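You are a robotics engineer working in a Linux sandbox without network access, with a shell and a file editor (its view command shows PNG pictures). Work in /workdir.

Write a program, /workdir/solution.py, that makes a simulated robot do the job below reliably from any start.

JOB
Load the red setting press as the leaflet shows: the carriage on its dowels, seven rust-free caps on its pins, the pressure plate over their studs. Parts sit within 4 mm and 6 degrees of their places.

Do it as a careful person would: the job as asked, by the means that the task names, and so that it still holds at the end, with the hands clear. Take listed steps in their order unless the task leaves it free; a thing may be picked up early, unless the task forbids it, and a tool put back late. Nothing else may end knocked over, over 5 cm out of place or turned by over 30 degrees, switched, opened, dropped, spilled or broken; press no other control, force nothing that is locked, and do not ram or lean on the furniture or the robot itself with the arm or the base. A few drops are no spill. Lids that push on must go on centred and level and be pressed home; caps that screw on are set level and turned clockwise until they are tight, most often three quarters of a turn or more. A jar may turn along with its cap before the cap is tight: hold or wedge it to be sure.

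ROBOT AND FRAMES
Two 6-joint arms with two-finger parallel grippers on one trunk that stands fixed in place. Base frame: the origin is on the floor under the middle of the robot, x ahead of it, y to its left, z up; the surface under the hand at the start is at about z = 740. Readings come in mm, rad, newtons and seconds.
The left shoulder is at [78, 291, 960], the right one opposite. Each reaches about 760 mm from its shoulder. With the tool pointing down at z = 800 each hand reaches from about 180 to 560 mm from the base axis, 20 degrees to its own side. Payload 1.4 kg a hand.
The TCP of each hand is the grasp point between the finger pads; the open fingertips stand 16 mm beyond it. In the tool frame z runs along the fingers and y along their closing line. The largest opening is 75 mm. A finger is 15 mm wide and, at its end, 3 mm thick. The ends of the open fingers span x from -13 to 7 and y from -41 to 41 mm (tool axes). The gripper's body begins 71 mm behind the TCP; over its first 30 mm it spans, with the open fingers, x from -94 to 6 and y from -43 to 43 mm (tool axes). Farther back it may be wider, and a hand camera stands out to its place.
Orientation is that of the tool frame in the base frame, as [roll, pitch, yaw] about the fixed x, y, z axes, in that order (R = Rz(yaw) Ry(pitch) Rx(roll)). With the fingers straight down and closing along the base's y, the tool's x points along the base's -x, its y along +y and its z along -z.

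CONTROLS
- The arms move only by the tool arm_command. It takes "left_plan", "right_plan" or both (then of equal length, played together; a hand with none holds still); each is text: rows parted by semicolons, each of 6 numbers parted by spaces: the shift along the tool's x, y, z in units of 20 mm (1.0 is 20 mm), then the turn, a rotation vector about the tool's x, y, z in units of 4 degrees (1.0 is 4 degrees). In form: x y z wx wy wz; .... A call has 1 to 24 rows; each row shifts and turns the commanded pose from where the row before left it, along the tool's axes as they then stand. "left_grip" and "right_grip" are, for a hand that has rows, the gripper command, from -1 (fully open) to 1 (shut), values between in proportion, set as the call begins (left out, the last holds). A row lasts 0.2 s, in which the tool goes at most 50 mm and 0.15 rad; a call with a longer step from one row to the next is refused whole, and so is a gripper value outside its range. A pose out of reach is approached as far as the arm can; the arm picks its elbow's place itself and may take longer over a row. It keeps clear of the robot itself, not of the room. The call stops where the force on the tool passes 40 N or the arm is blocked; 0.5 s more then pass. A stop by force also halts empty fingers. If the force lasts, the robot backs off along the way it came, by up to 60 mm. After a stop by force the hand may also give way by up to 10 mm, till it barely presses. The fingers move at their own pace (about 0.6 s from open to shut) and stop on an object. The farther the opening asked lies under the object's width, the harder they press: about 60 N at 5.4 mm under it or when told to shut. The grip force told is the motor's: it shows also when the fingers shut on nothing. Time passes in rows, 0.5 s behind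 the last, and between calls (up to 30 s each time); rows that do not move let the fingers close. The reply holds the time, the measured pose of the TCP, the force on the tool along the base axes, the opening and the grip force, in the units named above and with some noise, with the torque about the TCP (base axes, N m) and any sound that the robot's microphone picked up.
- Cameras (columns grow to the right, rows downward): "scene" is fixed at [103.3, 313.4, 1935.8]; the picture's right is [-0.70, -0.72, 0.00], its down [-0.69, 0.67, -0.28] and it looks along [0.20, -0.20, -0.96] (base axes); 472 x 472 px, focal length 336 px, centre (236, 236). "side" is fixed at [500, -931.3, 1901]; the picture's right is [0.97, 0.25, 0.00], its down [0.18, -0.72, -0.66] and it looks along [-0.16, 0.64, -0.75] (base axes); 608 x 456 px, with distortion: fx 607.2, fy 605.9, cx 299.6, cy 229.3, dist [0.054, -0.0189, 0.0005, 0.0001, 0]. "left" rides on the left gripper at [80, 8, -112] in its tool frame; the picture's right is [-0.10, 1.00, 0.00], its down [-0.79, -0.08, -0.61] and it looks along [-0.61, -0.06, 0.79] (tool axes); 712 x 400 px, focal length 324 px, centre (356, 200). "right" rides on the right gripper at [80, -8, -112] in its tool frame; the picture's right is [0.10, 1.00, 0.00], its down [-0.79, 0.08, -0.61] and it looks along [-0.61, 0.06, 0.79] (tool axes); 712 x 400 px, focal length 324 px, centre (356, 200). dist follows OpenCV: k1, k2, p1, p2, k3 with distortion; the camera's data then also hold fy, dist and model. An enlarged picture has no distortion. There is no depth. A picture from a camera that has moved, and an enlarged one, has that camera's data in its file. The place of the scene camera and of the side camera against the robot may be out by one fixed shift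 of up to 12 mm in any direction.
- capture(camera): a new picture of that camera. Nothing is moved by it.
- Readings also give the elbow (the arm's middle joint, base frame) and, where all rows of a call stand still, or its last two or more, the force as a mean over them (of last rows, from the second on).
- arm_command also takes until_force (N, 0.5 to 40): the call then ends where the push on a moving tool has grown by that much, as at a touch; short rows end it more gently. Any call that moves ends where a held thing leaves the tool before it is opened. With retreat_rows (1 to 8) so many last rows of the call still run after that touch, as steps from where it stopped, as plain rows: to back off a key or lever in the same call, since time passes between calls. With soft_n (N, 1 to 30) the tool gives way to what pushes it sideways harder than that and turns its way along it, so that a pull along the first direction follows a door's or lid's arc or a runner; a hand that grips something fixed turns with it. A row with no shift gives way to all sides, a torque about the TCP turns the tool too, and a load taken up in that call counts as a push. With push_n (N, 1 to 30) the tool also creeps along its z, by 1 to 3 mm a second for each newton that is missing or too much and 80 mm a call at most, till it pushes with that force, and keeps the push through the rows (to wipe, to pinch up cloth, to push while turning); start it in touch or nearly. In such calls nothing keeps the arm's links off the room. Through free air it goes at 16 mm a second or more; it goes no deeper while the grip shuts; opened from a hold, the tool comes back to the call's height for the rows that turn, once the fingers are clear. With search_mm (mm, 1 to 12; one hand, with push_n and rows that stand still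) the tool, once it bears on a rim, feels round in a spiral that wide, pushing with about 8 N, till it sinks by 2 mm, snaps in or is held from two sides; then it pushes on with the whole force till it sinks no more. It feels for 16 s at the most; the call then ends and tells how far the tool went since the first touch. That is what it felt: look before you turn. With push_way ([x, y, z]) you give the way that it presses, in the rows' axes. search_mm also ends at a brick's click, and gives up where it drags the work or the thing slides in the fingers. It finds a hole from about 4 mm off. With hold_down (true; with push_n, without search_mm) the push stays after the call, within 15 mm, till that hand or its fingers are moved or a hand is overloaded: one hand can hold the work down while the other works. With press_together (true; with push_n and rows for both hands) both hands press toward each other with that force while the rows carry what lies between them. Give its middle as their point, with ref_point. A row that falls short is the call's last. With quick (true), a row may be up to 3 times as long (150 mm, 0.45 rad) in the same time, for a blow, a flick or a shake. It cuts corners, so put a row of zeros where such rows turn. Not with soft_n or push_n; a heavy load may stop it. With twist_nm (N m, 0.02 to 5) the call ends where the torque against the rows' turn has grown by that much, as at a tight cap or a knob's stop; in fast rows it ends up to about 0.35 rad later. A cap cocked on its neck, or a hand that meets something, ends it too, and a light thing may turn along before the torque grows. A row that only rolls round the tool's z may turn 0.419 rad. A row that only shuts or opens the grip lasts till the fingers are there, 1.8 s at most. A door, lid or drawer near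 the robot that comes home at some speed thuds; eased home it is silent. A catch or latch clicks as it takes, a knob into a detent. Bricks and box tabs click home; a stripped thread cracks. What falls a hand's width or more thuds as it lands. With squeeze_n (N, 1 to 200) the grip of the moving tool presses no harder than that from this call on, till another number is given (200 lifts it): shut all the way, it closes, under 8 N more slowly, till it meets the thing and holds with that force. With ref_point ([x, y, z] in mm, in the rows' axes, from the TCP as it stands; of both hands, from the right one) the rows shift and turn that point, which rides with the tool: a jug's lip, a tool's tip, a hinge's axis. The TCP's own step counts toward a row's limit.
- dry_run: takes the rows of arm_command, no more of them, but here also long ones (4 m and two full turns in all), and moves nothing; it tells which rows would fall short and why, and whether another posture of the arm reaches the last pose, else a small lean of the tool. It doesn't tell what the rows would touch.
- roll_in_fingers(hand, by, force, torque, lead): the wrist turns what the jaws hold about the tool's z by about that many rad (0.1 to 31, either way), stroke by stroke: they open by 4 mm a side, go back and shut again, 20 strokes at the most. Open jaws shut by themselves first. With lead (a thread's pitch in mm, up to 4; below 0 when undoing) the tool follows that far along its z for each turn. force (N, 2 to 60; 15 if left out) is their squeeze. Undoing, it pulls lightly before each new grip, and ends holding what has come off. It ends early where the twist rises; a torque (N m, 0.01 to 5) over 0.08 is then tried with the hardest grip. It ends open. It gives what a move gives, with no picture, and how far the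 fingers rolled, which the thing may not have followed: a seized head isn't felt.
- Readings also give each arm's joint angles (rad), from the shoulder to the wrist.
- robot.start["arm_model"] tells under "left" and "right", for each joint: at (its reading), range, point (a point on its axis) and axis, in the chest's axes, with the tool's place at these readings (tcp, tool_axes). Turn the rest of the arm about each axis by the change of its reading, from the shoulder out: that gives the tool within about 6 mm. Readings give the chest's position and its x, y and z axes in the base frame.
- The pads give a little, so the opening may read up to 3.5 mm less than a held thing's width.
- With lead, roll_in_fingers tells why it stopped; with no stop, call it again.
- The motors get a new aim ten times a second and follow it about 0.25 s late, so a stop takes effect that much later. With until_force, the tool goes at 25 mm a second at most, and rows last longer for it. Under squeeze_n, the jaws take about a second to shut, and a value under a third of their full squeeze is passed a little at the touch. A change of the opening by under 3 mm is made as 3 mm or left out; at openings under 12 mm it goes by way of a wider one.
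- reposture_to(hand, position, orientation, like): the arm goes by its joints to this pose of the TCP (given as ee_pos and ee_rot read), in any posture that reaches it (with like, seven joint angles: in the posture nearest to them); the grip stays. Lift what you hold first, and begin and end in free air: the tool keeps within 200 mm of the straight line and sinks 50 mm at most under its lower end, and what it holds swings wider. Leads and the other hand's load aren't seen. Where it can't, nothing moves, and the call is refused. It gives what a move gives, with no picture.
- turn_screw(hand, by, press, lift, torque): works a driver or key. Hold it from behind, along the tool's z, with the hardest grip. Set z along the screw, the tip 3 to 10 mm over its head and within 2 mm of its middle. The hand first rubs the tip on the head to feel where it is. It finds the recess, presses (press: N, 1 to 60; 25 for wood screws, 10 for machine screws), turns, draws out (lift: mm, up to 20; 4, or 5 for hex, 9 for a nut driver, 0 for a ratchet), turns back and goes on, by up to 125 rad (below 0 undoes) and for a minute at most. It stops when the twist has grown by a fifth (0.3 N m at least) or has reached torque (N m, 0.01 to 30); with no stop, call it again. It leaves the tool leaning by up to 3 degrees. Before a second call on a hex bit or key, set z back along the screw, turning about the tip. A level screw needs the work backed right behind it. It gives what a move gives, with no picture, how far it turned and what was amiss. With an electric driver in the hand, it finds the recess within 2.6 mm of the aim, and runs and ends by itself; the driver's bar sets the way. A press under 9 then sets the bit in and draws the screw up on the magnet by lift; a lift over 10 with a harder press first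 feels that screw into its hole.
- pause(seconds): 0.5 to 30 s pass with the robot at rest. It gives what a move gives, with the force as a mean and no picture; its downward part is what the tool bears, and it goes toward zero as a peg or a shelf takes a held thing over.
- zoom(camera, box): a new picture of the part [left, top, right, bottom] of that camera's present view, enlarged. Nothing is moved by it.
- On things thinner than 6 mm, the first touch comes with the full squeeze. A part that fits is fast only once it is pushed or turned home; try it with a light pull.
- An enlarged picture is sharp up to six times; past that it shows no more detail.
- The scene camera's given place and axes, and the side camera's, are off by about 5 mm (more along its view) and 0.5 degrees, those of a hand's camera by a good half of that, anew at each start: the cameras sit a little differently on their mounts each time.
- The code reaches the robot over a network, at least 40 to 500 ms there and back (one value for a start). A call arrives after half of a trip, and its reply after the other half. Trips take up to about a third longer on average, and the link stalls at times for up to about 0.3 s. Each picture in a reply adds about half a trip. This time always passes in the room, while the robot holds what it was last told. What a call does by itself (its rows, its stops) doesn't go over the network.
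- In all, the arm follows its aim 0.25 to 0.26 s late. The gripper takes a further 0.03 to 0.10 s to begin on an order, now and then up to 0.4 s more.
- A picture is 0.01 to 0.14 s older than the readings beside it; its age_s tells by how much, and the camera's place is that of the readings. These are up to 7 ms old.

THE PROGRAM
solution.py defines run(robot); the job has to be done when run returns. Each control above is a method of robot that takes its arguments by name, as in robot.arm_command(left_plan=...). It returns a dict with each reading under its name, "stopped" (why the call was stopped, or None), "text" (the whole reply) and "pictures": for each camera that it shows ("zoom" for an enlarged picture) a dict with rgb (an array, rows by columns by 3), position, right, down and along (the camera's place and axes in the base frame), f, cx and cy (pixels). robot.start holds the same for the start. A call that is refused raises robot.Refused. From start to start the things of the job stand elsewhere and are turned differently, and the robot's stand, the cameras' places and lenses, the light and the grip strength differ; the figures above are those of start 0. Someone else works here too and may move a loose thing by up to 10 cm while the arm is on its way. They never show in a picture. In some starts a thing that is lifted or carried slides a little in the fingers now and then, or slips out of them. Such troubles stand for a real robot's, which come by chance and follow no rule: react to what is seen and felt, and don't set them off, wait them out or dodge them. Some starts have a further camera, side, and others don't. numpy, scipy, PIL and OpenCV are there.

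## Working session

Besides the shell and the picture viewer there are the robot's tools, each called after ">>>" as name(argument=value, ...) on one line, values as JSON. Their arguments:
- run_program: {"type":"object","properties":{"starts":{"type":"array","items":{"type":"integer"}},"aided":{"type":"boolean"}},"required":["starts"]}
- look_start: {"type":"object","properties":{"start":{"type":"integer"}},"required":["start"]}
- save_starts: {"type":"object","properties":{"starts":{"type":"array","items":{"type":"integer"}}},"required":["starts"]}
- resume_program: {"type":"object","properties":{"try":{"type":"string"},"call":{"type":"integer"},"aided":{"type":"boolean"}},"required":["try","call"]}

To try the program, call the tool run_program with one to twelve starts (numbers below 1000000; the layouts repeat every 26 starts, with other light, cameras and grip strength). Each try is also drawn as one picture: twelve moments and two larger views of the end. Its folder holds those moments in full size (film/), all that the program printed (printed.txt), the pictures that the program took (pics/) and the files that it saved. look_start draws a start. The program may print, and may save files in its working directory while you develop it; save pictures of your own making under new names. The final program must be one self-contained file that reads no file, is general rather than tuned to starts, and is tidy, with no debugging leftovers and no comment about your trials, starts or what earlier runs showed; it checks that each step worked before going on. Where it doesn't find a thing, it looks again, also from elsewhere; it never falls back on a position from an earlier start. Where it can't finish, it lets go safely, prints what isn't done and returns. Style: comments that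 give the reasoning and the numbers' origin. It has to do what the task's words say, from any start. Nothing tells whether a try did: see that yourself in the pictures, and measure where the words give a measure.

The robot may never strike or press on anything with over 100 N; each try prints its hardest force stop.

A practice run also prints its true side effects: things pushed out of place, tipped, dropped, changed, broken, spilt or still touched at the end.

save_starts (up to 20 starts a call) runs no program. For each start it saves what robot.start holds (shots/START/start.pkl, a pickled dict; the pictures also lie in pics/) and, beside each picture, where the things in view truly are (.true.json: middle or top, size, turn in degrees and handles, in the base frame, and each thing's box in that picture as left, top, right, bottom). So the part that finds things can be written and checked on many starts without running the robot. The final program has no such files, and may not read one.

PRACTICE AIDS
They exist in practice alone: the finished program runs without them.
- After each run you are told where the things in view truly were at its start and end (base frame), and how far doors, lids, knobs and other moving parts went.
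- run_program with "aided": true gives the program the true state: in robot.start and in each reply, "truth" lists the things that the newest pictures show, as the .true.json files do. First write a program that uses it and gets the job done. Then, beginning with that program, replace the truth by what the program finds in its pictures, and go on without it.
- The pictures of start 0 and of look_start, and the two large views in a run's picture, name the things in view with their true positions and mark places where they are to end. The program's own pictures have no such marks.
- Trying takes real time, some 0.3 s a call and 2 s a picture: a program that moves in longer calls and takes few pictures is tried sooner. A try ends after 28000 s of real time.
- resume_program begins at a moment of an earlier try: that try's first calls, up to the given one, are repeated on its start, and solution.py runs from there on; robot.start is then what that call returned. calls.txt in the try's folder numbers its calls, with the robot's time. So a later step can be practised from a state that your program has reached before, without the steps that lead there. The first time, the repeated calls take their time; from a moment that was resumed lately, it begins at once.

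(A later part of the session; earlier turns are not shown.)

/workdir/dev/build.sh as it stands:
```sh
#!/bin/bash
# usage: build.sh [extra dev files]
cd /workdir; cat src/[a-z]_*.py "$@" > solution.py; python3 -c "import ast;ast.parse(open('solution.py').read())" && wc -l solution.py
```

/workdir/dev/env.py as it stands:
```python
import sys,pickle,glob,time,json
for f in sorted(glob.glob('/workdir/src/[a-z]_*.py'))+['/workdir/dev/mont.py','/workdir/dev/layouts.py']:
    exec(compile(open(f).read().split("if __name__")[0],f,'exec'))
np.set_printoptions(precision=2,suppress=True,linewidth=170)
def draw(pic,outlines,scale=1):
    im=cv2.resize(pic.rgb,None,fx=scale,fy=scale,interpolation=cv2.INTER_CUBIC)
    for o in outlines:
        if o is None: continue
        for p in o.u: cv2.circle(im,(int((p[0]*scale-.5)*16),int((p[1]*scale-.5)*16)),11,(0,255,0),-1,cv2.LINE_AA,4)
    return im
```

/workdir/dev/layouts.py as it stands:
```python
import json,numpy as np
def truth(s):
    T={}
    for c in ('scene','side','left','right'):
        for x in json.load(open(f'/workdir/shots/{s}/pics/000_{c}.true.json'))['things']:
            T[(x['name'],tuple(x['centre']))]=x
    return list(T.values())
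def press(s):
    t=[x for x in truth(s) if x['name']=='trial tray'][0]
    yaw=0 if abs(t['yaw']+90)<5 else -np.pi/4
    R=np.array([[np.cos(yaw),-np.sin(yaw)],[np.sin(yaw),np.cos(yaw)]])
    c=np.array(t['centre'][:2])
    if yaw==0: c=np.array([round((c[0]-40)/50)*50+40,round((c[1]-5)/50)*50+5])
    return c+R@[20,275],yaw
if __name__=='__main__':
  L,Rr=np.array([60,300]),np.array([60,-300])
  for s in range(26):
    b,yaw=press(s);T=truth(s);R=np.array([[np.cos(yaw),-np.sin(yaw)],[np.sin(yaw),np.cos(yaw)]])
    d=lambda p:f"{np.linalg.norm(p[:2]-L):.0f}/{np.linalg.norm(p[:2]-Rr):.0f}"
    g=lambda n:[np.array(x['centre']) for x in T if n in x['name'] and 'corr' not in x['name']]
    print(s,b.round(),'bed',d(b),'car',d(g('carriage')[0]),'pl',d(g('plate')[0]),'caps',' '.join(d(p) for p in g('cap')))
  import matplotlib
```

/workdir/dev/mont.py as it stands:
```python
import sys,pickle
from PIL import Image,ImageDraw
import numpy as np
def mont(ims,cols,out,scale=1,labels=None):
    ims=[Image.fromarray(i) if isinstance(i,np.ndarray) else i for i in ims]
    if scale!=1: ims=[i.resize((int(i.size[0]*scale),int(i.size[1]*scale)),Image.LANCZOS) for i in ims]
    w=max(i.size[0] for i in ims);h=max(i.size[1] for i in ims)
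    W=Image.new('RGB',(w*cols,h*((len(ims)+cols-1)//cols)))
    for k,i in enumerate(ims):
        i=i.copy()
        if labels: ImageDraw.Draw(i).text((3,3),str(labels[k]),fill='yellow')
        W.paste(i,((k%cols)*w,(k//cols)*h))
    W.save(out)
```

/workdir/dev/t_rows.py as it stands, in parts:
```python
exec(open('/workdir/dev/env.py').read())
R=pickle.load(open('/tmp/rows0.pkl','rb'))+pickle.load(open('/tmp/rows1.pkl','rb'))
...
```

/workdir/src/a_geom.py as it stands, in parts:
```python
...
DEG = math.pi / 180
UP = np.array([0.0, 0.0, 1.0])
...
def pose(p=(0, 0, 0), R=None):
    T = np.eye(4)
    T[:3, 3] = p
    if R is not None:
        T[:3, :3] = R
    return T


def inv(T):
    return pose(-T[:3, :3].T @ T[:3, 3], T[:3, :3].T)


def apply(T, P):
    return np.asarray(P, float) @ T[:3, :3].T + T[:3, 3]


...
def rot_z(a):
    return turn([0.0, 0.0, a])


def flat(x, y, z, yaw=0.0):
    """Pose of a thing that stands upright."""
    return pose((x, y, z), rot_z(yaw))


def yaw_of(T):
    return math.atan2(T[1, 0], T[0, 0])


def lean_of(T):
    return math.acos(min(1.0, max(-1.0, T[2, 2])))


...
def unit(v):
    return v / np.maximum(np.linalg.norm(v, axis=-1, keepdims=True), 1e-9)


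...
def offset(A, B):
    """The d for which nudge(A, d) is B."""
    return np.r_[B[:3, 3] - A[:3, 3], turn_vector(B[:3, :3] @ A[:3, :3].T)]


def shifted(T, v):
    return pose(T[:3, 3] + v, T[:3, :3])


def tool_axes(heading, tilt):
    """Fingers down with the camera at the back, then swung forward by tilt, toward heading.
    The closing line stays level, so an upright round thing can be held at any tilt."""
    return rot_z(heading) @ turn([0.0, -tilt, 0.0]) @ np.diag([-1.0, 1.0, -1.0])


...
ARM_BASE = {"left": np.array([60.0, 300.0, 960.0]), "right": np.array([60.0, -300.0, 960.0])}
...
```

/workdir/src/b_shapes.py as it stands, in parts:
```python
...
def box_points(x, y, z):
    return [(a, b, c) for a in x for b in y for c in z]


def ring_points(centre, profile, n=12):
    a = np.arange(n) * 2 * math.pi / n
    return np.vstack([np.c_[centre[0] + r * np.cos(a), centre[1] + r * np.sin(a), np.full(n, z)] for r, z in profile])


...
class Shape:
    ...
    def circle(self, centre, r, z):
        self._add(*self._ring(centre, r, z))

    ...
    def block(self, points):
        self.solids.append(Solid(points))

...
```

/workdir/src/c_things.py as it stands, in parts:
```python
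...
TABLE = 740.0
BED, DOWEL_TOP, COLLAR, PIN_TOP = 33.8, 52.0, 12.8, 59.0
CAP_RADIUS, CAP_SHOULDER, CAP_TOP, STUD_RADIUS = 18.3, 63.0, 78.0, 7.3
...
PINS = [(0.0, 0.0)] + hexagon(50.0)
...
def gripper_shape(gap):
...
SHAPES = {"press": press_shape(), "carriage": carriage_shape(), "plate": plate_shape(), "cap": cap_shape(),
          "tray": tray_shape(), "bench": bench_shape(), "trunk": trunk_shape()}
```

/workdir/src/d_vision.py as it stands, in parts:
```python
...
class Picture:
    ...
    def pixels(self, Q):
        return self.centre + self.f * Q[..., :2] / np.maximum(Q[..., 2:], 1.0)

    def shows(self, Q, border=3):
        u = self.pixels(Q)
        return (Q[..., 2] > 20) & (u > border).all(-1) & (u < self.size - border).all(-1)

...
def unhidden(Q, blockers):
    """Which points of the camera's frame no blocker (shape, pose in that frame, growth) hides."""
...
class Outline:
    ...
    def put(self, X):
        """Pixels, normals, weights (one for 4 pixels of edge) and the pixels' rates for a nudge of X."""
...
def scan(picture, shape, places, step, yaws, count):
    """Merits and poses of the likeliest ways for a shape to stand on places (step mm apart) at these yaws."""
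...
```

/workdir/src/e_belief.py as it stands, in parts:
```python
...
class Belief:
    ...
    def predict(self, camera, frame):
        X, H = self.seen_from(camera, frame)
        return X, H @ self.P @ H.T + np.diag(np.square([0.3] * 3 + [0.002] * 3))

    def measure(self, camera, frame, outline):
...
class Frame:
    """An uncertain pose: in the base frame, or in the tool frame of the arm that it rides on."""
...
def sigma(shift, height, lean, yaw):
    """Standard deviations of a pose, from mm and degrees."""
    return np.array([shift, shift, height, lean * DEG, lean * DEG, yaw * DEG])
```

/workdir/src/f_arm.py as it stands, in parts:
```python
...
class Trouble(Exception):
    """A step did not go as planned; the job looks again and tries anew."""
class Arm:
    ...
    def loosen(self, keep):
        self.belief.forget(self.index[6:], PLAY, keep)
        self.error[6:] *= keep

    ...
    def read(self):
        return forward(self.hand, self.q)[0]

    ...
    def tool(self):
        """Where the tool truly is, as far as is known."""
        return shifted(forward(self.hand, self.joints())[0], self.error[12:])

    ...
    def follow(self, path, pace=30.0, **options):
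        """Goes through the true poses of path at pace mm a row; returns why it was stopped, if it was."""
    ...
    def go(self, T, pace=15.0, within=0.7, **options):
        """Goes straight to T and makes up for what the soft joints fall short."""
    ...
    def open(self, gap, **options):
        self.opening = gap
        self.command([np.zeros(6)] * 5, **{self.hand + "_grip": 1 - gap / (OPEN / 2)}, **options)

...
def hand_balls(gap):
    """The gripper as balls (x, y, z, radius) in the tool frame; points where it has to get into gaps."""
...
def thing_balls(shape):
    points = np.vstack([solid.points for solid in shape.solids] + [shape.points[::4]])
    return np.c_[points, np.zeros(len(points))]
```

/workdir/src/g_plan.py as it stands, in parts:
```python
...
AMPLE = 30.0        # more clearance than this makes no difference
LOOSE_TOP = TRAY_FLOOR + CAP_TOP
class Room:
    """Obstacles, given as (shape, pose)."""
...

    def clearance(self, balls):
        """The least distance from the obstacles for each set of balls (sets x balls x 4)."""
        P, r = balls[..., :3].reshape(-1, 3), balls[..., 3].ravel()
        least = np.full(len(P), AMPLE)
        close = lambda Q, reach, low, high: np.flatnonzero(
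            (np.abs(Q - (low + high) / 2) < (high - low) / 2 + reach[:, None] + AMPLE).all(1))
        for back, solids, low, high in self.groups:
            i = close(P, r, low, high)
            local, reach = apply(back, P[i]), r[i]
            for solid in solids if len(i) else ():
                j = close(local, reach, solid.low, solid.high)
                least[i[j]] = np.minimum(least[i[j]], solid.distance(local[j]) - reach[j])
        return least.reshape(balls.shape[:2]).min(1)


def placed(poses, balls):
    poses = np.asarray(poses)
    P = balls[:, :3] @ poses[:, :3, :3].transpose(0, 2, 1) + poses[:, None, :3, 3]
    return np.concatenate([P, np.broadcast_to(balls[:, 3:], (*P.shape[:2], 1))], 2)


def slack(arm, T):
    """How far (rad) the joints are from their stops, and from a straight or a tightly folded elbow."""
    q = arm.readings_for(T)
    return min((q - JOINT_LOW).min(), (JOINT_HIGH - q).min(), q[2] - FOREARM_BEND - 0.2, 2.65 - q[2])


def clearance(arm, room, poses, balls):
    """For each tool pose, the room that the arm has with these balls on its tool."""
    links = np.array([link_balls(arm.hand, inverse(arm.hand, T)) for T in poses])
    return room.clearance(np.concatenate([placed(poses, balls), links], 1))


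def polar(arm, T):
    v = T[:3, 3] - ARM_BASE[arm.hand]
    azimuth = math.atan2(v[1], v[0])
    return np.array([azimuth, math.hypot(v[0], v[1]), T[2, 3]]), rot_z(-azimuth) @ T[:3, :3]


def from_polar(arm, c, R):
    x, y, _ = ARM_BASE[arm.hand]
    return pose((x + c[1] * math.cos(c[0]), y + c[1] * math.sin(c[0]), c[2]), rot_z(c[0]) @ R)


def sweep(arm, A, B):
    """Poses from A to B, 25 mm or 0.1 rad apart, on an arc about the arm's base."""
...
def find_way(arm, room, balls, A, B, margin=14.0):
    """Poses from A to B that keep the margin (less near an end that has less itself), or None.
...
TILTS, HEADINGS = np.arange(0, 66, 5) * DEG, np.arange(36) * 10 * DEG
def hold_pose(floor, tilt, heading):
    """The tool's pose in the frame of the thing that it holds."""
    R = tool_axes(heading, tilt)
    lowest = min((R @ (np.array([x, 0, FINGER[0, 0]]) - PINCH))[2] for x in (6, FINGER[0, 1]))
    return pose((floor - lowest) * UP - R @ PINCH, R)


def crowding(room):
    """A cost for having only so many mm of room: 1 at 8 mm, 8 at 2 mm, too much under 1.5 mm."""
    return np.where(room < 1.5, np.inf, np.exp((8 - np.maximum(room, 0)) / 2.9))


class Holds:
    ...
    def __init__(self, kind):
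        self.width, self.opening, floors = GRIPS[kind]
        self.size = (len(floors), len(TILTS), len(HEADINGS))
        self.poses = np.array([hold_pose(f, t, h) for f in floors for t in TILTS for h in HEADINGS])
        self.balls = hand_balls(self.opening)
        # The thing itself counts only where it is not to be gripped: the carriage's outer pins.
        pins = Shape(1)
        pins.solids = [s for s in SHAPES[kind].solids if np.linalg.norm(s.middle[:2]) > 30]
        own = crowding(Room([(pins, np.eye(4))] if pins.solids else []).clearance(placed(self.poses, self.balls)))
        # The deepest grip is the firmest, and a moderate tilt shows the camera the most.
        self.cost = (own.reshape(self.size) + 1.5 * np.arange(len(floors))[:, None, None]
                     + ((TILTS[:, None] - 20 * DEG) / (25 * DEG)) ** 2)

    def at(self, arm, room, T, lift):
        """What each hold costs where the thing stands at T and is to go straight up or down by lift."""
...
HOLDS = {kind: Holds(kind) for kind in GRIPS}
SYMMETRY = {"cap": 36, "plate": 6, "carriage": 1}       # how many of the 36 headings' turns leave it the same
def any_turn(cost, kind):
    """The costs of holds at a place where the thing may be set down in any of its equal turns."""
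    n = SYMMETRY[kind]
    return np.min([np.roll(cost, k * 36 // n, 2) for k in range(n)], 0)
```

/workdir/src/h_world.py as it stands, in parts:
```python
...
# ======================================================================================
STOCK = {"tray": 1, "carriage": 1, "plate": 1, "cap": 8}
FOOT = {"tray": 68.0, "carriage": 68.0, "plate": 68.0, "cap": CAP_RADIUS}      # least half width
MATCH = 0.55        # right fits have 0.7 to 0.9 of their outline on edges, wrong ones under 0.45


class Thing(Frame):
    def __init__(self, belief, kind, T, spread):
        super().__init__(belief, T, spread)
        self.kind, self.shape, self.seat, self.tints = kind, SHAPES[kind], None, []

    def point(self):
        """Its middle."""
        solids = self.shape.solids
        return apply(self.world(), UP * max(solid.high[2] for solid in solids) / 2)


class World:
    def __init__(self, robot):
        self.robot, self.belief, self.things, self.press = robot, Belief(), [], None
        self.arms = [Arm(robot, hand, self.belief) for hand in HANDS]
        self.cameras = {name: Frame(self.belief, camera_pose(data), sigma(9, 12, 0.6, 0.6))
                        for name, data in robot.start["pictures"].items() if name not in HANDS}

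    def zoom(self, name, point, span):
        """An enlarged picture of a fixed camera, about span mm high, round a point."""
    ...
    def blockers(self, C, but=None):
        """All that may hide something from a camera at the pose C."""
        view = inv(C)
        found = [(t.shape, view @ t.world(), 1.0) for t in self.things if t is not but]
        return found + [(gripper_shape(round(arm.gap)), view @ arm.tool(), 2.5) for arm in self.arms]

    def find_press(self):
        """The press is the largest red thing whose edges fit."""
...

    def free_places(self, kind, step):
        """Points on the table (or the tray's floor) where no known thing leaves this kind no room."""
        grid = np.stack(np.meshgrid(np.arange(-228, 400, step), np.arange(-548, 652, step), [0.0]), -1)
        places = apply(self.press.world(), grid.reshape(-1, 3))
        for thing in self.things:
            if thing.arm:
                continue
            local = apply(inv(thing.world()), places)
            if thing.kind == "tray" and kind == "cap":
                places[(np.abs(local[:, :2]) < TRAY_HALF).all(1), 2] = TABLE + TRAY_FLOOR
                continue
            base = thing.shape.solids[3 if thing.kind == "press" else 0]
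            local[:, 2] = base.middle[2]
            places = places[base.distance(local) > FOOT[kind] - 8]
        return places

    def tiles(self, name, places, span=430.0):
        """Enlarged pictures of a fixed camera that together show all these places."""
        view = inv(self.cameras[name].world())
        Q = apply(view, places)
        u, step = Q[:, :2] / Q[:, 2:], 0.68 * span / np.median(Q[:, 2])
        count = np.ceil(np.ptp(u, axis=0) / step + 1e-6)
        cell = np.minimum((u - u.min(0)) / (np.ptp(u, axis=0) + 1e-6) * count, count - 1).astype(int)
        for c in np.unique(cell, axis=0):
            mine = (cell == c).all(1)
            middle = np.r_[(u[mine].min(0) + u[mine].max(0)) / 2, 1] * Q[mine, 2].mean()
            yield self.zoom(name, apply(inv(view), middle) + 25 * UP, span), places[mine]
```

```bash
cd /workdir && python3 - <<'E'
s=open('/workdir/src/h_world.py').read()
s=s.replace('''STOCK = {"tray": 1, "carriage": 1, "plate": 1, "cap": 8}
FOOT = {"tray": 68.0, "carriage": 68.0, "plate": 68.0, "cap": CAP_RADIUS}      # least half width
MATCH = 0.55        # right fits have 0.7 to 0.9 of their outline on edges, wrong ones under 0.45
''','''# For each kind, largest first: how many there are, the least half width, and the search's step and yaws.
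KINDS = {"tray": (1, 68.0, 8.0, np.arange(0, 180, 6) * DEG), "carriage": (1, 68.0, 6.0, np.arange(0, 60, 7.5) * DEG),
         "plate": (1, 68.0, 6.0, np.arange(0, 60, 10) * DEG), "cap": (8, CAP_RADIUS, 3.0, [0.0])}
MATCH, SURE = 0.55, 0.7      # a right fit mostly has 0.7 to 0.9 of its outline on edges, a wrong one under 0.5
''')
s=s.replace('''        self.kind, self.shape, self.seat, self.tints = kind, SHAPES[kind], None, []

    def point(self):
        """Its middle."""
        solids = self.shape.solids
        return apply(self.world(), UP * max(solid.high[2] for solid in solids) / 2)
''','''        self.kind, self.shape, self.seated, self.score, self.votes = kind, SHAPES[kind], False, 0.0, {}
        self.height = max(solid.high[2] for solid in self.shape.solids)

    def point(self):
        return apply(self.world(), UP * self.height / 2)

    def colour(self):
        return max(self.votes, key=self.votes.get, default=None)

    def loose(self, shift, yaw):
        """The spread of a thing that stands on a level surface; a cap looks the same at any yaw."""
        return sigma(shift, 0.4, 0.1, 0 if self.kind == "cap" else yaw)


def cap_colour(picture, X, blockers):
    """The colour of a cap's side, and how many pixels' worth of it shows."""
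    profile = [(18.4, 18), (18.4, 28), (18.4, 38), (18.4, 48), (17.2, 55), (13.5, 60.6)]
    P = ring_points((0, 0), profile, 24)
    normals = unit(P - np.minimum(P[:, 2:], 47) * UP) @ X[:3, :3].T
    Q = apply(X, P)
    Q = Q[((unit(Q) * normals).sum(1) < -0.3) & picture.shows(Q) & unhidden(Q, blockers)]
    if len(Q) < 8:
        return None, 0
    u = picture.pixels(Q).astype(int)
    r, g, b = np.median(picture.image[u[:, 1], u[:, 0]], 0) + 1
    # Blue to green is about 1.85 for blue, 1.05 for bright and 0.8 for olive caps; red to green is 1.65 for rust.
    colour = "blue" if b > 1.4 * g else "rusty" if r > 1.3 * g else "olive" if b / g + g / 400 < 1.1 else "bright"
    return colour, len(Q) * picture.f / X[2, 3]
''')
s=s.replace('''        self.cameras = {name''','''        self.probe = Frame(self.belief, np.eye(4), np.zeros(6))       # stands in for a thing that is sought
        self.cameras = {name''')
s=s.replace('''        return found + [(gripper''','''        found += [(SHAPES["bench"], view @ self.press.world(), -2.0), (SHAPES["trunk"], view, 5.0)]
        return found + [(gripper''')
s=s.replace('''    def free_places(self, kind, step):
        """Points on the table (or the tray's floor) where no known thing leaves this kind no room."""
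        grid = np.stack(np.meshgrid(np.arange(-228, 400, step), np.arange(-548, 652, step), [0.0]), -1)
        places = apply(self.press.world(), grid.reshape(-1, 3))
        for thing in self.things:
            if thing.arm:
                continue
''','''    def table(self, step):
        grid = np.stack(np.meshgrid(np.arange(-222, 400, step), np.arange(-540, 645, step), [0.0]), -1).reshape(-1, 3)
        return apply(self.press.world(), grid[Room([(SHAPES["bench"], np.eye(4))]).each(grid + 10 * UP) > 9])

    def free(self, kind, places, spare=-8.0):
        """Those places (raised to the tray's floor for a cap in it) where the known things leave this kind room."""
        places = places.copy()
        for thing in self.things:
            if thing.arm:
                continue
''')
s=s.replace("> FOOT[kind] - 8]","> KINDS[kind][1] + spare]")
s=s.replace('''            yield self.zoom(name, apply(inv(view), middle) + 25 * UP, span), places[mine]
''','''            yield self.zoom(name, apply(inv(view), middle) + 25 * UP, span)

    def accept(self, picture, thing, outline, blockers):
        self.belief.measure(picture.camera, thing, outline)
        thing.score = max(thing.score, outline.score)
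        if thing.kind == "cap":
            colour, weight = cap_colour(picture, outline.X, blockers)
            if colour:
                thing.votes[colour] = thing.votes.get(colour, 0) + weight

    def observe(self, picture):
        """Measures the known things in a picture.  Returns the outlines of those that were seen, and the
        things that should have shown plainly but did not."""
        seen, missed, camera = {}, [], picture.camera
        # What the hand holds comes first as it hides the rest, then the large things, which tell the camera's pose.
        for thing in sorted(self.things, key=lambda t: (not t.arm, -len(t.shape.points))):
            blockers = self.blockers(camera.world(), thing)
            X, spread = self.belief.predict(camera, thing)
            movable = thing is not self.press and not thing.arm
            axes = np.kron(np.eye(2), camera.world()[:3, :3])
            wider = spread + movable * axes.T @ np.diag(thing.loose(1.5, 1) ** 2) @ axes
            outline = fit(picture, thing.shape, X, wider, blockers)
            if outline and outline.score > MATCH and outline.surprise < 30 and outline.share > 0.12:
                d = offset(X, outline.X)
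                if movable and d @ np.linalg.solve(spread, d) > 20:
                    self.belief.P[thing.index, thing.index] += thing.loose(4, 3) ** 2       # it has been nudged
                self.accept(picture, thing, outline, blockers)
                seen[thing] = outline
            elif outline and outline.score < 0.48 and outline.share > 0.5:
                missed.append(thing)
        return seen, missed

    def count(self, kind):
        return sum(t.kind == kind and t.score > (MATCH if kind == "cap" else SURE) for t in self.things)

    def discover(self, picture, kind, within=None):
        """Adds the things of a kind that a picture shows and that are not known yet; within is a place and
        a radius to keep the search to."""
        _, _, step, yaws = KINDS[kind]
        places, camera, found = self.table(step), picture.camera, []
        if within:
            places = places[np.linalg.norm((places - within[0])[:, :2], axis=1) < within[1]]
        places = self.free(kind, places)
        for _, T in scan(picture, SHAPES[kind], places, step, yaws, 10 if kind == "cap" else 2):
            if not len(self.free(kind, T[None, :3, 3])):
                continue
            blockers, fits = self.blockers(camera.world()), []
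            # The carriage's pins look the same every 60 degrees; only its rim tells how it is turned.
            for k in range(6 if kind == "carriage" else 1):
                self.probe.put(T @ pose(R=rot_z(k * 60 * DEG)), sigma(step, 1, 0.2, 0 if kind == "cap" else 3))
                fits.append(fit(picture, SHAPES[kind], *self.belief.predict(camera, self.probe), blockers))
            best = max((f for f in fits if f), key=lambda f: f.score, default=None)
            if best and best.score > (MATCH if kind == "cap" else SURE) and best.share > (0.5 if kind == "cap" else 0.6):
                seen = camera.world() @ best.X
                thing = Thing(self.belief, kind, flat(*seen[:2, 3], T[2, 3], yaw_of(seen)), np.zeros(6))
                thing.put(thing.T, thing.loose(20, 10))
                self.accept(picture, thing, best, blockers)
                self.things.append(thing)
                found.append(thing)
                if kind != "cap":
                    break
        return found

    def survey(self, name):
        """Looks over the whole table with a fixed camera."""
        self.observe(self.zoom(name, self.press.point(), 600))
        pictures = list(self.tiles(name, self.table(20.0)))
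        for picture in pictures:
            self.drop(self.observe(picture)[1])
        for kind, (stock, *_) in KINDS.items():
            for picture in pictures:
                if kind == "cap" or self.count(kind) < stock:
                    self.discover(picture, kind)

    def drop(self, things):
        """Forgets loose things that are no longer where they were."""
        self.things = [t for t in self.things if t not in things or t is self.press or t.seated or t.arm]

    def room(self, arm, but=None, cover=False):
        """The obstacles for an arm; with cover, also all the room that a loose thing could have been moved to."""
        extra, k = Shape(1), -np.sign(ARM_BASE[arm.hand][1])
        extra.block(box_points((-350, 125), (k * 235, k * 700), (895, 1300)))        # the other arm, parked
        obstacles = [(t.shape, t.world()) for t in self.things if t is not but and not t.arm]
        if cover:
            extra.block(apply(self.press.world(), box_points((-228, 468), (-548, 652), (0, LOOSE_TOP))))
        return Room(obstacles + [(SHAPES["bench"], self.press.world()), (SHAPES["trunk"], np.eye(4)), (extra, np.eye(4))])
''')
open('/workdir/src/h_world.py','w').write(s)
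s=open('/workdir/src/g_plan.py').read()
s=s.replace('''    def clearance(self, balls):
        """The least distance from the obstacles for each set of balls (sets x balls x 4)."""
        P, r = balls[..., :3].reshape(-1, 3), balls[..., 3].ravel()
        least = np.full(len(P), AMPLE)
''','''    def clearance(self, balls):
        """The least distance from the obstacles for each set of balls (sets x balls x 4)."""
        return self.each(balls[..., :3].reshape(-1, 3), balls[..., 3].ravel()).reshape(balls.shape[:2]).min(1)

    def each(self, P, r=0.0):
        least, r = np.full(len(P), AMPLE), r + np.zeros(len(P))
''').replace("        return least.reshape(balls.shape[:2]).min(1)\n","        return least\n")
open('/workdir/src/g_plan.py','w').write(s)
E
cat > src/i_job.py <<'E'


# ======================================================================================
# The job.
# ======================================================================================
LIFT = 100.0        # takes a thing's underside over all loose things
PARKED = 135 * DEG  # swung back this far, an arm neither hides the table nor is in the other's way


class Seat:
    """Where a thing is to go: a pose on another thing, and how far above it their parts begin to overlap."""

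    def __init__(self, base, T, depth, lift):
        self.base, self.T, self.depth, self.lift = base, T, depth, lift

    def world(self):
        return self.base.world() @ self.T


class Job:
    def __init__(self, robot):
        self.world, self.active, self.calibrated = World(robot), None, []

    # ---------------------------------------------------------------- getting about
    def balls(self, arm):
        balls = hand_balls(arm.gap)
        if arm.load:
            held = thing_balls(arm.load.shape)
            balls = np.vstack([balls, placed([arm.load.T], held)[0]])
        return balls

    def travel(self, arm, T):
        way = find_way(arm, self.world.room(arm, cover=True), self.balls(arm), arm.tool(), T)
        if way is None:
            raise Trouble("there is no free way")
        stopped = arm.follow(way, pace=30.0)
        if stopped:
            raise Trouble(f"the arm was stopped on its way ({stopped})")
        self.approach(arm, T, within=2.0)

    def approach(self, arm, T, **options):
        stopped = arm.go(T, **options)
        if stopped:
            raise Trouble(f"the hand was stopped ({stopped})")

    def parking(self, arm, azimuth=None):
        azimuth = PARKED * np.sign(ARM_BASE[arm.hand][1]) if azimuth is None else azimuth
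        return from_polar(arm, (azimuth, 240, 1000), tool_axes(0, 10 * DEG))

    def use(self, arm):
        """Only one arm is out at a time."""
        if self.active and self.active is not arm:
            self.travel(self.active, self.parking(self.active))
        self.active = arm
        if arm and arm not in self.calibrated:
            self.calibrate(arm)

    def calibrate(self, arm):
        """The fingers tell where the camera sits on the hand, and the press tells the joints' errors."""
        belief, press = self.world.belief, self.world.press
        azimuth = polar(arm, press.world())[0][0]
        for radius, swing, tilt in ((290, 0, 25), (330, 0.25, 5)):
            self.travel(arm, from_polar(arm, (azimuth - swing * np.sign(azimuth), radius, 1000),
                                        tool_axes(2 * swing * np.sign(azimuth), tilt * DEG)))
            picture = arm.picture()
            outline = fit(picture, gripper_shape(round(arm.gap, 1)), *belief.predict(arm.camera, arm.fingers), [])
            if outline and outline.score > MATCH:
                belief.measure(arm.camera, arm.fingers, outline)
            if press in self.world.observe(picture)[0] and arm not in self.calibrated:
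                self.calibrated.append(arm)

    def look(self, arm):
        seen, missed = self.world.observe(arm.picture())
        self.world.drop(missed)
        return seen

    def viewpoints(self, arm, points, but=None):
        """Free tool poses from which the hand's camera sees the points, best first."""
        middle, poses, costs = points.mean(0), [], []
        azimuth = polar(arm, pose(middle))[0][0]
        for distance in (210, 250, 300, 370, 450):
            for tilt in (-25, -10, 5, 20, 35):
                for swing in range(-100, 101, 20):
                    R = tool_axes(azimuth + swing * DEG, tilt * DEG)
                    # 22 degrees ahead of the tool's z lies the part of the picture that the fingers leave free.
                    sight = R @ (-math.sin(22 * DEG), 0, math.cos(22 * DEG))
                    T = pose(middle - distance * sight - R @ arm.camera.T[:3, 3], R)
                    if slack(arm, T) > 0.1:
                        poses.append(T)
                        costs.append(distance / 100 + abs(swing) / 80 + abs(tilt - 15) / 40)
        if not poses:
            return []
        room = clearance(arm, self.world.room(arm, cover=True), poses, self.balls(arm))
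        ranked = []
        for T, cost, free in zip(poses, costs, room):
            if free > 14:
                C = T @ arm.camera.T
                blockers = self.world.blockers(C, but)[:-2]
                ranked.append((cost + 6 * (1 - unhidden(apply(inv(C), points), blockers).mean()), T))
        return [T for _, T in sorted(ranked, key=lambda r: r[0])]

    def inspect(self, arm, thing):
        """Has a hand's camera measure a thing from close by."""
        self.use(arm)
        points = apply(thing.world(), thing_balls(thing.shape)[::5, :3])
        views = self.viewpoints(arm, points, thing)
        for _ in range(3):
            if not views or thing not in self.world.things:
                break
            self.travel(arm, views[0])
            if thing in self.look(arm):
                return True
            views = [T for T in views if np.linalg.norm((T @ arm.camera.T - arm.camera.world())[:3, 3]) > 90]
        return False

    # ---------------------------------------------------------------- planning a transfer
    def plan(self, thing, seat):
        """The arm and hold to take a thing with, and where to: its seat, or a free spot from which
        another hold or the other arm gets it there."""
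        holds, arms = HOLDS[thing.kind], self.world.arms
        rooms = [self.world.room(arm, thing) for arm in arms]
        costs = lambda T, lift: [holds.at(arm, room, T, lift) for arm, room in zip(arms, rooms)]
        take = np.array(costs(thing.world(), LIFT)) + holds.cost
        leave = np.array([any_turn(cost, thing.kind) for cost in costs(seat.world(), seat.lift)])
        total, goal = take + leave, seat
        if total.min() > 14 and np.isfinite(take).any():
            for spot in self.spots(thing):
                there = np.array(costs(spot, LIFT))
                for k in range(36 // SYMMETRY[thing.kind]):
                    turned = np.roll(there, -k, 3)
                    both = (take + np.array([any_turn(cost, thing.kind) for cost in turned])
                            + (turned + holds.cost + leave).min() + 5)
                    if both.min() < total.min():
                        T = inv(self.world.press.world()) @ spot @ pose(R=rot_z(HEADINGS[k]))
                        total, goal = both, Seat(self.world.press, T, 0.0, LIFT)
        i, j = divmod(int(total.argmin()), len(holds.poses))
        return total.min(), arms[i], holds.poses[j], goal

    def spots(self, thing, count=6):
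        """Free spots on the table, well apart, the nearer to the point between the arms the sooner."""
        world, half = self.world, KINDS[thing.kind][1]
        places = world.table(15.0)
        others = Room([(t.shape, t.world()) for t in world.things if t is not thing and not t.arm])
        inside = apply(inv(world.press.world()), places)
        places = places[(inside[:, 0] > -228 + half + 12) & (inside[:, 0] < 180 - half)
                        & (others.each(places + 4 * UP, half) > 22)]
        spots = []
        while len(places) and len(spots) < count:
            reach = np.array([np.linalg.norm(places[:, :2] - base[:2], axis=1) for base in ARM_BASE.values()])
            best = places[np.abs(reach - 380).max(0).argmin()]
            spots.append(flat(*best))
            places = places[np.linalg.norm(places - best, axis=1) > 70]
        return spots

    # ---------------------------------------------------------------- taking and setting down
    def take(self, arm, thing, hold):
        holds = HOLDS[thing.kind]
        arm.open(holds.opening)
        goal = lambda rise: shifted(thing.world() @ hold, rise * UP)
        balls = placed([goal(0)], holds.balls)[0]
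        lowest = (balls[:, 2] - balls[:, 3]).min() - TABLE
        tips = apply(hold, (6, 0, 16))[2]
        entry, over = max(LOOSE_TOP + 10 - lowest, thing.height + 12 - tips), thing.height + 8 - tips
        self.travel(arm, goal(entry))
        stations = [entry] + [over] * bool(over < entry - 20) + [0.0]
        sightings = 0
        for rise, lower in zip(stations, stations[1:] + [0.0]):
            sightings += thing in self.look(arm)
            if thing not in self.world.things or (lower == 0 and not sightings):
                raise Trouble(f"the {thing.kind} is not where it was")
            self.approach(arm, goal(rise))
            if lower < rise:
                self.approach(arm, goal(lower), until_force=20)
        arm.open(0)
        if abs(arm.gap - holds.width + 1.5) > 4:
            arm.open(holds.opening)
            self.approach(arm, goal(entry))
            raise Trouble(f"the fingers closed to {arm.gap:.0f} mm on the {thing.kind}")
        T = inv(arm.tool()) @ thing.world()
        T[1, 3] = 0        # the fingers centre it
        thing.put(T, sigma(1.5, 1.5, 2, 2), arm)
        arm.load, thing.seated = thing, False
        arm.loosen(0.0)
        self.approach(arm, shifted(arm.tool(), LIFT * UP), within=3.0)
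        self.check_load(arm)

    def check_load(self, arm):
        thing = arm.load
        self.world.belief.P[thing.index, thing.index] += sigma(0.5, 0.5, 0.7, 0.7) ** 2
        if thing not in self.look(arm):
            raise Trouble(f"the {thing.kind} does not show in the fingers")

    def set_down(self, arm, seat):
        thing = arm.load
        n, room = SYMMETRY[thing.kind], self.world.room(arm)
        turns = [pose(R=rot_z(k * 2 * math.pi / n)) for k in range(n)]
        balls, costs = hand_balls(HOLDS[thing.kind].opening), []
        for Z in turns:
            poses = [shifted(seat.world() @ Z @ inv(thing.T), rise * UP) for rise in np.linspace(0, seat.lift, 3)]
            ease = min(slack(arm, T) for T in poses)
            costs.append(crowding(clearance(arm, room, poses, balls).min()) + 4 * math.exp(-ease / 0.15)
                         if ease > 0 else np.inf)
        if not np.isfinite(min(costs)):
            raise Trouble(f"the {thing.kind} cannot be set down as it is held")
        Z = turns[int(np.argmin(costs))]
        goal = lambda rise: shifted(seat.world() @ Z @ inv(thing.T), rise * UP)
        self.travel(arm, goal(seat.lift))
        stations = [seat.lift, seat.depth + 6] + [8.0] * (seat.depth > 30) + [0.0]
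        for rise, lower in zip(stations, stations[1:]):
            for _ in range(3):
                self.check_load(arm)
                d = offset(arm.tool(), goal(rise))
                self.approach(arm, goal(rise), within=0.5)
                if np.linalg.norm(d[:2]) < 1.0 or rise == seat.lift:
                    break
            self.approach(arm, goal(lower), until_force=20, within=0.5 if lower else 1.0)
        self.check_load(arm)
        T = thing.world()
        arm.open(HOLDS[thing.kind].opening)
        thing.put(T, sigma(1.5, 1.5, 1, 0 if thing.kind == "cap" else 1.5))
        arm.load = None
        arm.loosen(0.0)
        self.look(arm)
        self.approach(arm, shifted(arm.tool(), (thing.height - HOLDS[thing.kind].floor + 25) * UP), within=3.0)

    def bring(self, thing, seat):
        for _ in range(3):
            cost, arm, hold, goal = self.plan(thing, seat)
            if not np.isfinite(cost):
                raise Trouble(f"there is no hold for the {thing.kind}")
            if not self.inspect(arm, thing):
                raise Trouble(f"the {thing.kind} is not where it was")
            cost, arm, hold, goal = self.plan(thing, seat)
            self.use(arm)
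            self.take(arm, thing, hold)
            self.set_down(arm, goal)
            if goal is seat:
                thing.seated = True
                self.inspect(arm, thing)
                return

    def begin(self):
        for arm in self.world.arms:
            # The hands start high over the table: drawn in and swung back at that height, they meet nothing.
            drawn = self.parking(arm, polar(arm, arm.tool())[0][0])
            arm.follow(sweep(arm, arm.tool(), drawn) + sweep(arm, drawn, self.parking(arm)), pace=40.0)
        if not self.world.find_press():
            raise Trouble("the press is not to be seen")
        for name in self.world.cameras:
            if any(self.world.count(kind) < stock for kind, (stock, *_) in KINDS.items()):
                self.world.survey(name)

    def run(self):
        self.begin()
        world = self.world
        pick = lambda kind, colour=None: max((t for t in world.things if t.kind == kind and not t.seated
                                              and t.colour() == colour), key=lambda t: t.score)
        carriage = pick("carriage")
        self.bring(carriage, Seat(world.press, pose((0, 0, BED)), DOWEL_TOP - BED, LIFT))
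        for colour, pins in (("blue", (0,)), ("olive", (1, 5, 3)), ("bright", (6, 2, 4))):
            for pin in pins:
                self.bring(pick("cap", colour), Seat(carriage, pose((*PINS[pin], COLLAR)), PIN_TOP - COLLAR, 92.0))
        self.bring(pick("plate"), Seat(carriage, pose((0, 0, COLLAR + CAP_SHOULDER)), CAP_TOP - CAP_SHOULDER, 40.0))
        self.use(None)


def run(robot):
    Job(robot).run()
E
sed -i 's/        self.width, self.opening, floors = GRIPS\[kind\]/        self.width, self.opening, floors = GRIPS[kind]\n        self.floor = floors[0]/' src/g_plan.py
cat > dev/x_debug.py <<'E'

# ---- debug layer
import pickle,time,traceback,sys
np.set_printoptions(precision=1,suppress=True,linewidth=200)
LOG=open('log.txt','w');DBG=dict(n=0,calls=0,truth=None,clock=0,pics=[])
def log(*a): print(f"[{DBG['calls']}]",*a,file=LOG,flush=True)
def nm(t): return (t.colour() or t.kind)[:5]+str(int(t.index[0])//6)
def _wrap(cls,name,before=None,after=None):
    f=getattr(cls,name)
    def g(self,*a,**k):
        if before: before(self,*a,**k)
        r=f(self,*a,**k)
        if after: after(self,r,*a,**k)
        return r
    setattr(cls,name,g)
_fit=fit;FITS=[]
def fit(picture,shape,X,spread,blockers):
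    o=_fit(picture,shape,X,spread,blockers);FITS.append((shape,o,X));return o
def _obs(self,r,picture):
    seen,missed=r;DBG['n']+=1
    cam=picture.camera.arm.hand if picture.camera.arm else 'fixed'
    bad=[(o,sh) for sh,o,_ in FITS if o and o not in seen.values()]
    if cam!='fixed' or missed:
        log(f"  pic{DBG['n']} {cam}",' '.join(f"{nm(t)}:{o.score:.2f}/{o.share:.1f}/{o.surprise:.0f}" for t,o in seen.items()),'| no:',' '.join(f"{[k for k,v in SHAPES.items() if v is sh][0][:3]}:{o.score:.2f}/{o.share:.1f}/{o.surprise:.0f}" for o,sh in bad),'MISSED' if missed else '',*map(nm,missed))
    DBG['pics'].append((DBG['n'],cam,cv2.imencode('.jpg',picture.rgb[...,::-1],[1,93])[1],[o.u.astype(np.float32) for o in seen.values()],[o.u.astype(np.float32) for o,_ in bad]))
_wrap(World,'observe',lambda *a:FITS.clear(),_obs)
def rel(w,t): X=inv(w.press.world())@t.world(); return f"{X[:3,3]} yaw {yaw_of(X)/DEG:.1f} lean {lean_of(X)/DEG:.1f}"
_wrap(World,'discover',None,lambda s,r,*a,**k:[log('  found',nm(t),f'{t.score:.2f}',rel(s,t)) for t in r])
def _cmd(self,r,rows,**o):
    if r or 'until_force' in o or any('grip' in k for k in o): log(f"    {self.hand} rows {len(rows)} {o} F {self.force} gap {self.gap}",r or '')
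_wrap(Arm,'command',None,_cmd)
def _go(self,r,T,*a,**k):
    d=offset(self.tool(),T)
    if r or np.linalg.norm(d[:3])>1.5*k.get('within',.7): log('    go left',d[:3],d[3:]/DEG,'F',self.force)
_wrap(Arm,'go',None,_go)
def hd(T): return f"tilt {math.degrees(math.atan2(-T[2,0],-T[2,2])):.0f} head {math.degrees(math.atan2(-T[0,1],T[1,1])):.0f}"
def _plan(s,r,t,seat,*a): log('plan',nm(t),rel(s.world,t),f'cost {r[0]:.1f}',r[1].hand,hd(t.world()@r[2]),'direct' if r[3] is seat else f'relay {r[3].T[:2,3]}')
_wrap(Job,'plan',None,_plan)
_wrap(Job,'take',lambda s,a,t,*x:log('take',nm(t)),lambda s,r,a,t,*x:log('  held',t.T[:3,3],'lean',round(lean_of(t.world())/DEG,1),'F',a.force,'gap',a.gap))
def _sd(s,a,seat,*x): DBG['t']=a.load;log('set_down',nm(a.load))
def _sd2(s,r,a,seat,*x):
    X=inv(seat.world())@DBG['t'].world();log('  set',X[:3,3],f"yaw {yaw_of(X)/DEG:.1f} lean {lean_of(X)/DEG:.1f}",hd(a.tool()))
_wrap(Job,'set_down',_sd,_sd2)
_wrap(Job,'inspect',None,lambda s,r,a,t,*x:log('inspected',nm(t),r,rel(s.world,t)))
_ti=Trouble.__init__
def _t(self,*a): log('TROUBLE',*a);_ti(self,*a)
Trouble.__init__=_t
_run=run
class Spy:
    def __init__(s,r): s.r=r;s.start=r.start;s.Refused=r.Refused
    def __getattr__(s,n):
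        f=getattr(s.r,n)
        def g(**k):
            DBG['calls']+=1;r=f(**k)
            if n=='arm_command' and 'sound' in r['text'].lower(): log('    SOUND',[l for l in r['text'].split('\n') if 'sound' in l.lower()])
            return r
        return g
def run(robot):
    t=time.time()
    try: _run(Spy(robot))
    except Exception: tb=traceback.format_exc();log(tb);print(tb[-400:])
    pickle.dump(DBG['pics'],open('pics.pkl','wb'));print('real',round(time.time()-t),'cpu',round(time.process_time()))
E
cat > dev/pics.py <<'E'
import sys,pickle,glob,cv2,numpy as np
exec(open('/workdir/dev/mont.py').read())
d=sorted(glob.glob(f'/workdir/runs/*_start{sys.argv[1]}'))[-1] if '_' not in sys.argv[1] else '/workdir/runs/'+sys.argv[1]
P={p[0]:p for p in pickle.load(open(d+'/pics.pkl','rb'))};ims=[];raw='raw' in sys.argv
ns=[int(a) for a in sys.argv[2:] if a.isdigit()]
for n in ns:
    _,cam,j,good,bad=P[n];im=cv2.imdecode(j,1)[...,::-1].copy()
    for us,c in(() if raw else((good,(0,255,0)),(bad,(255,0,255)))):
        for u in us:
            for p in u[::2]: cv2.circle(im,(int((p[0]-.5)*16),int((p[1]-.5)*16)),10,c,-1,cv2.LINE_AA,4)
    ims.append(im)
mont(ims,min(2,len(ims)),'/tmp/a.png',1,ns)
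E
dev/build.sh dev/x_debug.py
```

```text
1494 solution.py
```

>>> run_program(starts=[104])

```text
start 104: the program ran to its end; ended at 105 s after 60 calls; force stops 0; side effects: sp carriage is still touched; picture: runs/012_start104/film.png
truly, at the start (base frame, mm): setting carriage middle [296.0, 318.0, 769.0], turned -109.0 degrees; blue datum cap middle [350.0, -358.0, 779.0], turned -175.0 degrees; olive trial cap middle [370.0, -148.0, 779.0], turned 73.0 degrees; bright trial cap middle [221.0, -303.0, 779.0], turned 175.0 degrees; olive trial cap middle [271.0, -67.0, 779.0], turned 29.0 degrees; bright trial cap middle [578.0, -237.0, 779.0], turned 65.0 degrees; olive trial cap middle [262.0, -403.0, 779.0], turned -65.0 degrees; bright trial cap middle [247.0, -148.0, 779.0], turned -43.0 degrees; pressure plate middle [501.0, 421.0, 758.0], turned 63.0 degrees; corroded trial cap middle [359.0, -213.0, 785.0], turned -90.0 degrees; trial tray middle [390.0, -245.0, 755.0], turned -90.0 degrees; laundry crate middle [400.0, -695.0, 775.0], turned -90.0 degrees
truly, at the end (base frame, mm): setting carriage middle [294.0, 318.0, 868.0], turned -109.0 degrees; blue datum cap middle [350.0, -358.0, 779.0], turned -175.0 degrees; olive trial cap middle [370.0, -148.0, 779.0], turned 73.0 degrees; bright trial cap middle [221.0, -303.0, 779.0], turned 175.0 degrees; olive trial cap middle [271.0, -67.0, 779.0], turned 29.0 degrees; bright trial cap middle [578.0, -237.0, 779.0], turned 65.0 degrees; olive trial cap middle [262.0, -403.0, 779.0], turned -65.0 degrees; bright trial cap middle [247.0, -148.0, 779.0], turned -43.0 degrees; pressure plate middle [501.0, 421.0, 758.0], turned 63.0 degrees
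 "solution.py", line 1400, in bring
    self.set_down(arm, goal)
    ~~~~~~~~~~~~~^^^^^^^^^^^
  File "solution.py", line 1444, in g
    r=f(self,*a,**k)
  File "solution.py", line 1371, in set_down
    self.travel(arm, goal(seat.lift))
    ~~~~~~~~~~~^^^^^^^^^^^^^^^^^^^^^^
  File "solution.py", line 1199, in travel
    raise Trouble("there is no free way")
<run_path>.Trouble: there is no free way

real 77 cpu 53
```

```bash
cd /workdir && grep -v '^  \|^Trace' runs/012_start104/log.txt | cut -c1-230
```

```text
[25]   found tray13 0.90 [ -16.  -277.6    0.1] yaw -0.0 lean 0.0
[25]   found carri14 0.88 [-109.4  290.8    0.6] yaw -19.2 lean 0.0
[25]   found plate15 0.91 [ 97.8 393.9   0.1] yaw 32.4 lean 0.0
[25]   found brigh16 0.68 [ 174.9 -269.6   -0. ] yaw 0.3 lean 0.0
[25]   found brigh17 0.59 [ 174.2 -265.8   -0. ] yaw -0.3 lean 0.0
[25]   found olive18 0.88 [-144.1 -437.7    0. ] yaw 0.2 lean 0.0
[25]   found blue19 0.85 [ -55.6 -391.7   -0. ] yaw 0.3 lean 0.0
[25]   found rusty20 0.76 [ -46.9 -246.1    6. ] yaw 0.3 lean 0.0
[25]   found brigh21 0.63 [-185.8 -336.     0. ] yaw 0.2 lean 0.0
[25]   found brigh22 0.75 [-159.4 -179.7    0. ] yaw 0.1 lean 0.0
[25]   found olive23 0.91 [-135.1  -97.8    0. ] yaw 0.2 lean 0.0
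[25] plan carri14 [-109.4  290.8    0.6] yaw -19.2 lean 0.0 cost 2.7 left tilt 15 head -79 direct
[29]   pic20 left press12:0.79/0.6/4 tray13:0.82/0.3/6 olive18:0.84/0.9/1 blue19:0.86/0.8/0 rusty20:0.76/0.6/0 brigh21:0.73/1.0/0 brigh22:0.77/1.0/0 olive23:0.86/1.0/1 | no:  
[32]   pic21 left press12:0.77/0.6/3 tray13:0.82/0.2/1 brigh21:0.77/1.0/0 brigh22:0.78/0.9/0 olive23:0.86/1.0/0 | no:  
[35]   pic22 left press12:0.79/0.3/5 carri14:0.77/0.9/1 plate15:0.85/0.3/1 | no:  
[35] inspected carri14 True [-109.4  290.7    1. ] yaw -19.3 lean 0.0
[35] plan carri14 [-109.4  290.7    1. ] yaw -19.3 lean 0.0 cost 2.4 left tilt 15 head -80 direct
[35] take carri14
[36]     left rows 5 {'left_grip': -0.040000000000000036} F [ 0.1 -1.2  0.5] gap 39.0 
[39]   pic23 left press12:0.86/0.3/2 carri14:0.77/0.7/1 | no: pla:0.73/0.1/0 
[44]     left rows 4 {'until_force': 20} F [-0.1 -1.   0.5] gap 39.0 
[45]     left rows 3 {'until_force': 20} F [-0.8  0.7  0.5] gap 39.0 
[46]     left rows 3 {'until_force': 20} F [ 0.4 -0.7 -1.4] gap 39.0 
[47]     left rows 3 {'until_force': 20} F [ 0.1 -0.6  0. ] gap 39.0 
[48]   pic24 left press12:0.86/0.2/0 carri14:0.75/0.7/0 | no: pla:0.67/0.1/0 
[51]     left rows 6 {'until_force': 20} F [-0.6 -0.1  0.3] gap 39.0 
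[52]     left rows 3 {'until_force': 20} F [-0.3 -0.6  1.3] gap 39.0 
[53]   pic25 left carri14:0.71/0.7/1 | no: pre:0.93/0.1/0 
[58]     left rows 5 {'left_grip': 1.0} F [-0.7  0.   0.8] gap 27.0 
[60]   pic26 left carri14:0.71/0.7/0 press12:0.89/0.1/0 | no: pla:0.71/0.1/0 
[60]   held [ 5.1 -0.  32.7] lean 0.5 F [-0.4  0.2 -5.4] gap 27.0
[60] set_down carri14
[60] TROUBLE there is no free way
[60] Traceback (most recent call last):
<run_path>.Trouble: there is no free way
```

```bash
cd /workdir && python3 - <<'E'
s=open('dev/x_debug.py').read()
s=s.replace('''def _t(self,*a): log('TROUBLE',*a);_ti(self,*a)''','''def state(w): return dict(things=[(t.kind,t.T,t.arm and t.arm.hand,t.seated,t.votes,t.score) for t in w.things],arms=[(a.q,a.error,a.gap,a.camera.T) for a in w.arms],cams={k:c.T for k,c in w.cameras.items()},way=DBG.get('way'))
_fw=find_way
def find_way(arm,room,balls,A,B,*a,**k): DBG['way']=(arm.hand,balls,A,B);return _fw(arm,room,balls,A,B,*a,**k)
_wrap(World,'__init__',lambda s,*a:DBG.update(w=s))
def _t(self,*a): log('TROUBLE',*a);pickle.dump(state(DBG['w']),open(f"state{DBG['calls']}.pkl",'wb'));_ti(self,*a)''')
open('dev/x_debug.py','w').write(s)
s=open('dev/env.py').read()
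s+='''
def load_state(f):
    st=pickle.load(open(f,'rb'))
    class R: start=pickle.load(open('/workdir/shots/0/start.pkl','rb'))
    j=Job(R);w=j.world;arms={a.hand:a for a in w.arms}
    for a,(q,e,g,c) in zip(w.arms,st['arms']): a.q,a.error,a.gap,a.camera.T=q,e,g,c
    for k,T,h,se,v,sc in st['things']:
        t=Thing(w.belief,k,T,np.zeros(6));t.seated,t.votes,t.score=se,v,sc;w.things.append(t)
        if h: t.arm=arms[h];arms[h].load=t
        if k=='press': w.press=t
    return j,st
'''
open('dev/env.py','w').write(s)
s=open('src/h_world.py').read()
s=s.replace('''                seen = camera.world() @ best.X
''','''                seen = camera.world() @ best.X
                if not len(self.free(kind, seen[None, :3, 3])):
                    continue
''')
open('src/h_world.py','w').write(s)
E
cat > /tmp/p.py <<'E'
exec(open('/workdir/dev/env.py').read())
class R: start=pickle.load(open('/workdir/shots/0/start.pkl','rb'))
j=Job(R);w=j.world;a=w.arms[0]
w.press=Thing(w.belief,'press',flat(403,30,740),np.zeros(6));w.things.append(w.press)
G=hold_pose(17,15*DEG,-60*DEG);t=Thing(w.belief,'carriage',inv(G),np.zeros(6));t.arm=a;a.load=t;a.gap=27
A=flat(294,318,840,-19*DEG)@G;B=flat(403,30,874)@G
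room=w.room(a,cover=True);b=j.balls(a);S=[A]+sweep(a,A,B)
print(clearance(a,room,S,b),[round(slack(a,T),2) for T in S])
t0=time.time();r=find_way(a,room,b,A,B);print(r and len(r),time.time()-t0)
E
python3 /tmp/p.py| sed 's/np.float64//g'
```

```text
[16.   17.79 19.58 14.13  3.67 -5.55 -5.39 -4.92 -5.94 -5.81 -5.72 -5.6  -5.9  -5.88 -5.11 -5.89  2.28 21.68 30.   30.  ] [(0.35), (0.39), (0.43), (0.47), (0.51), (0.55), (0.6), (0.64), (0.68), (0.69), (0.69), (0.68), (0.67), (0.67), (0.65), (0.64), (0.63), (0.61), (0.59), (0.56)]
28 5.650975942611694
```

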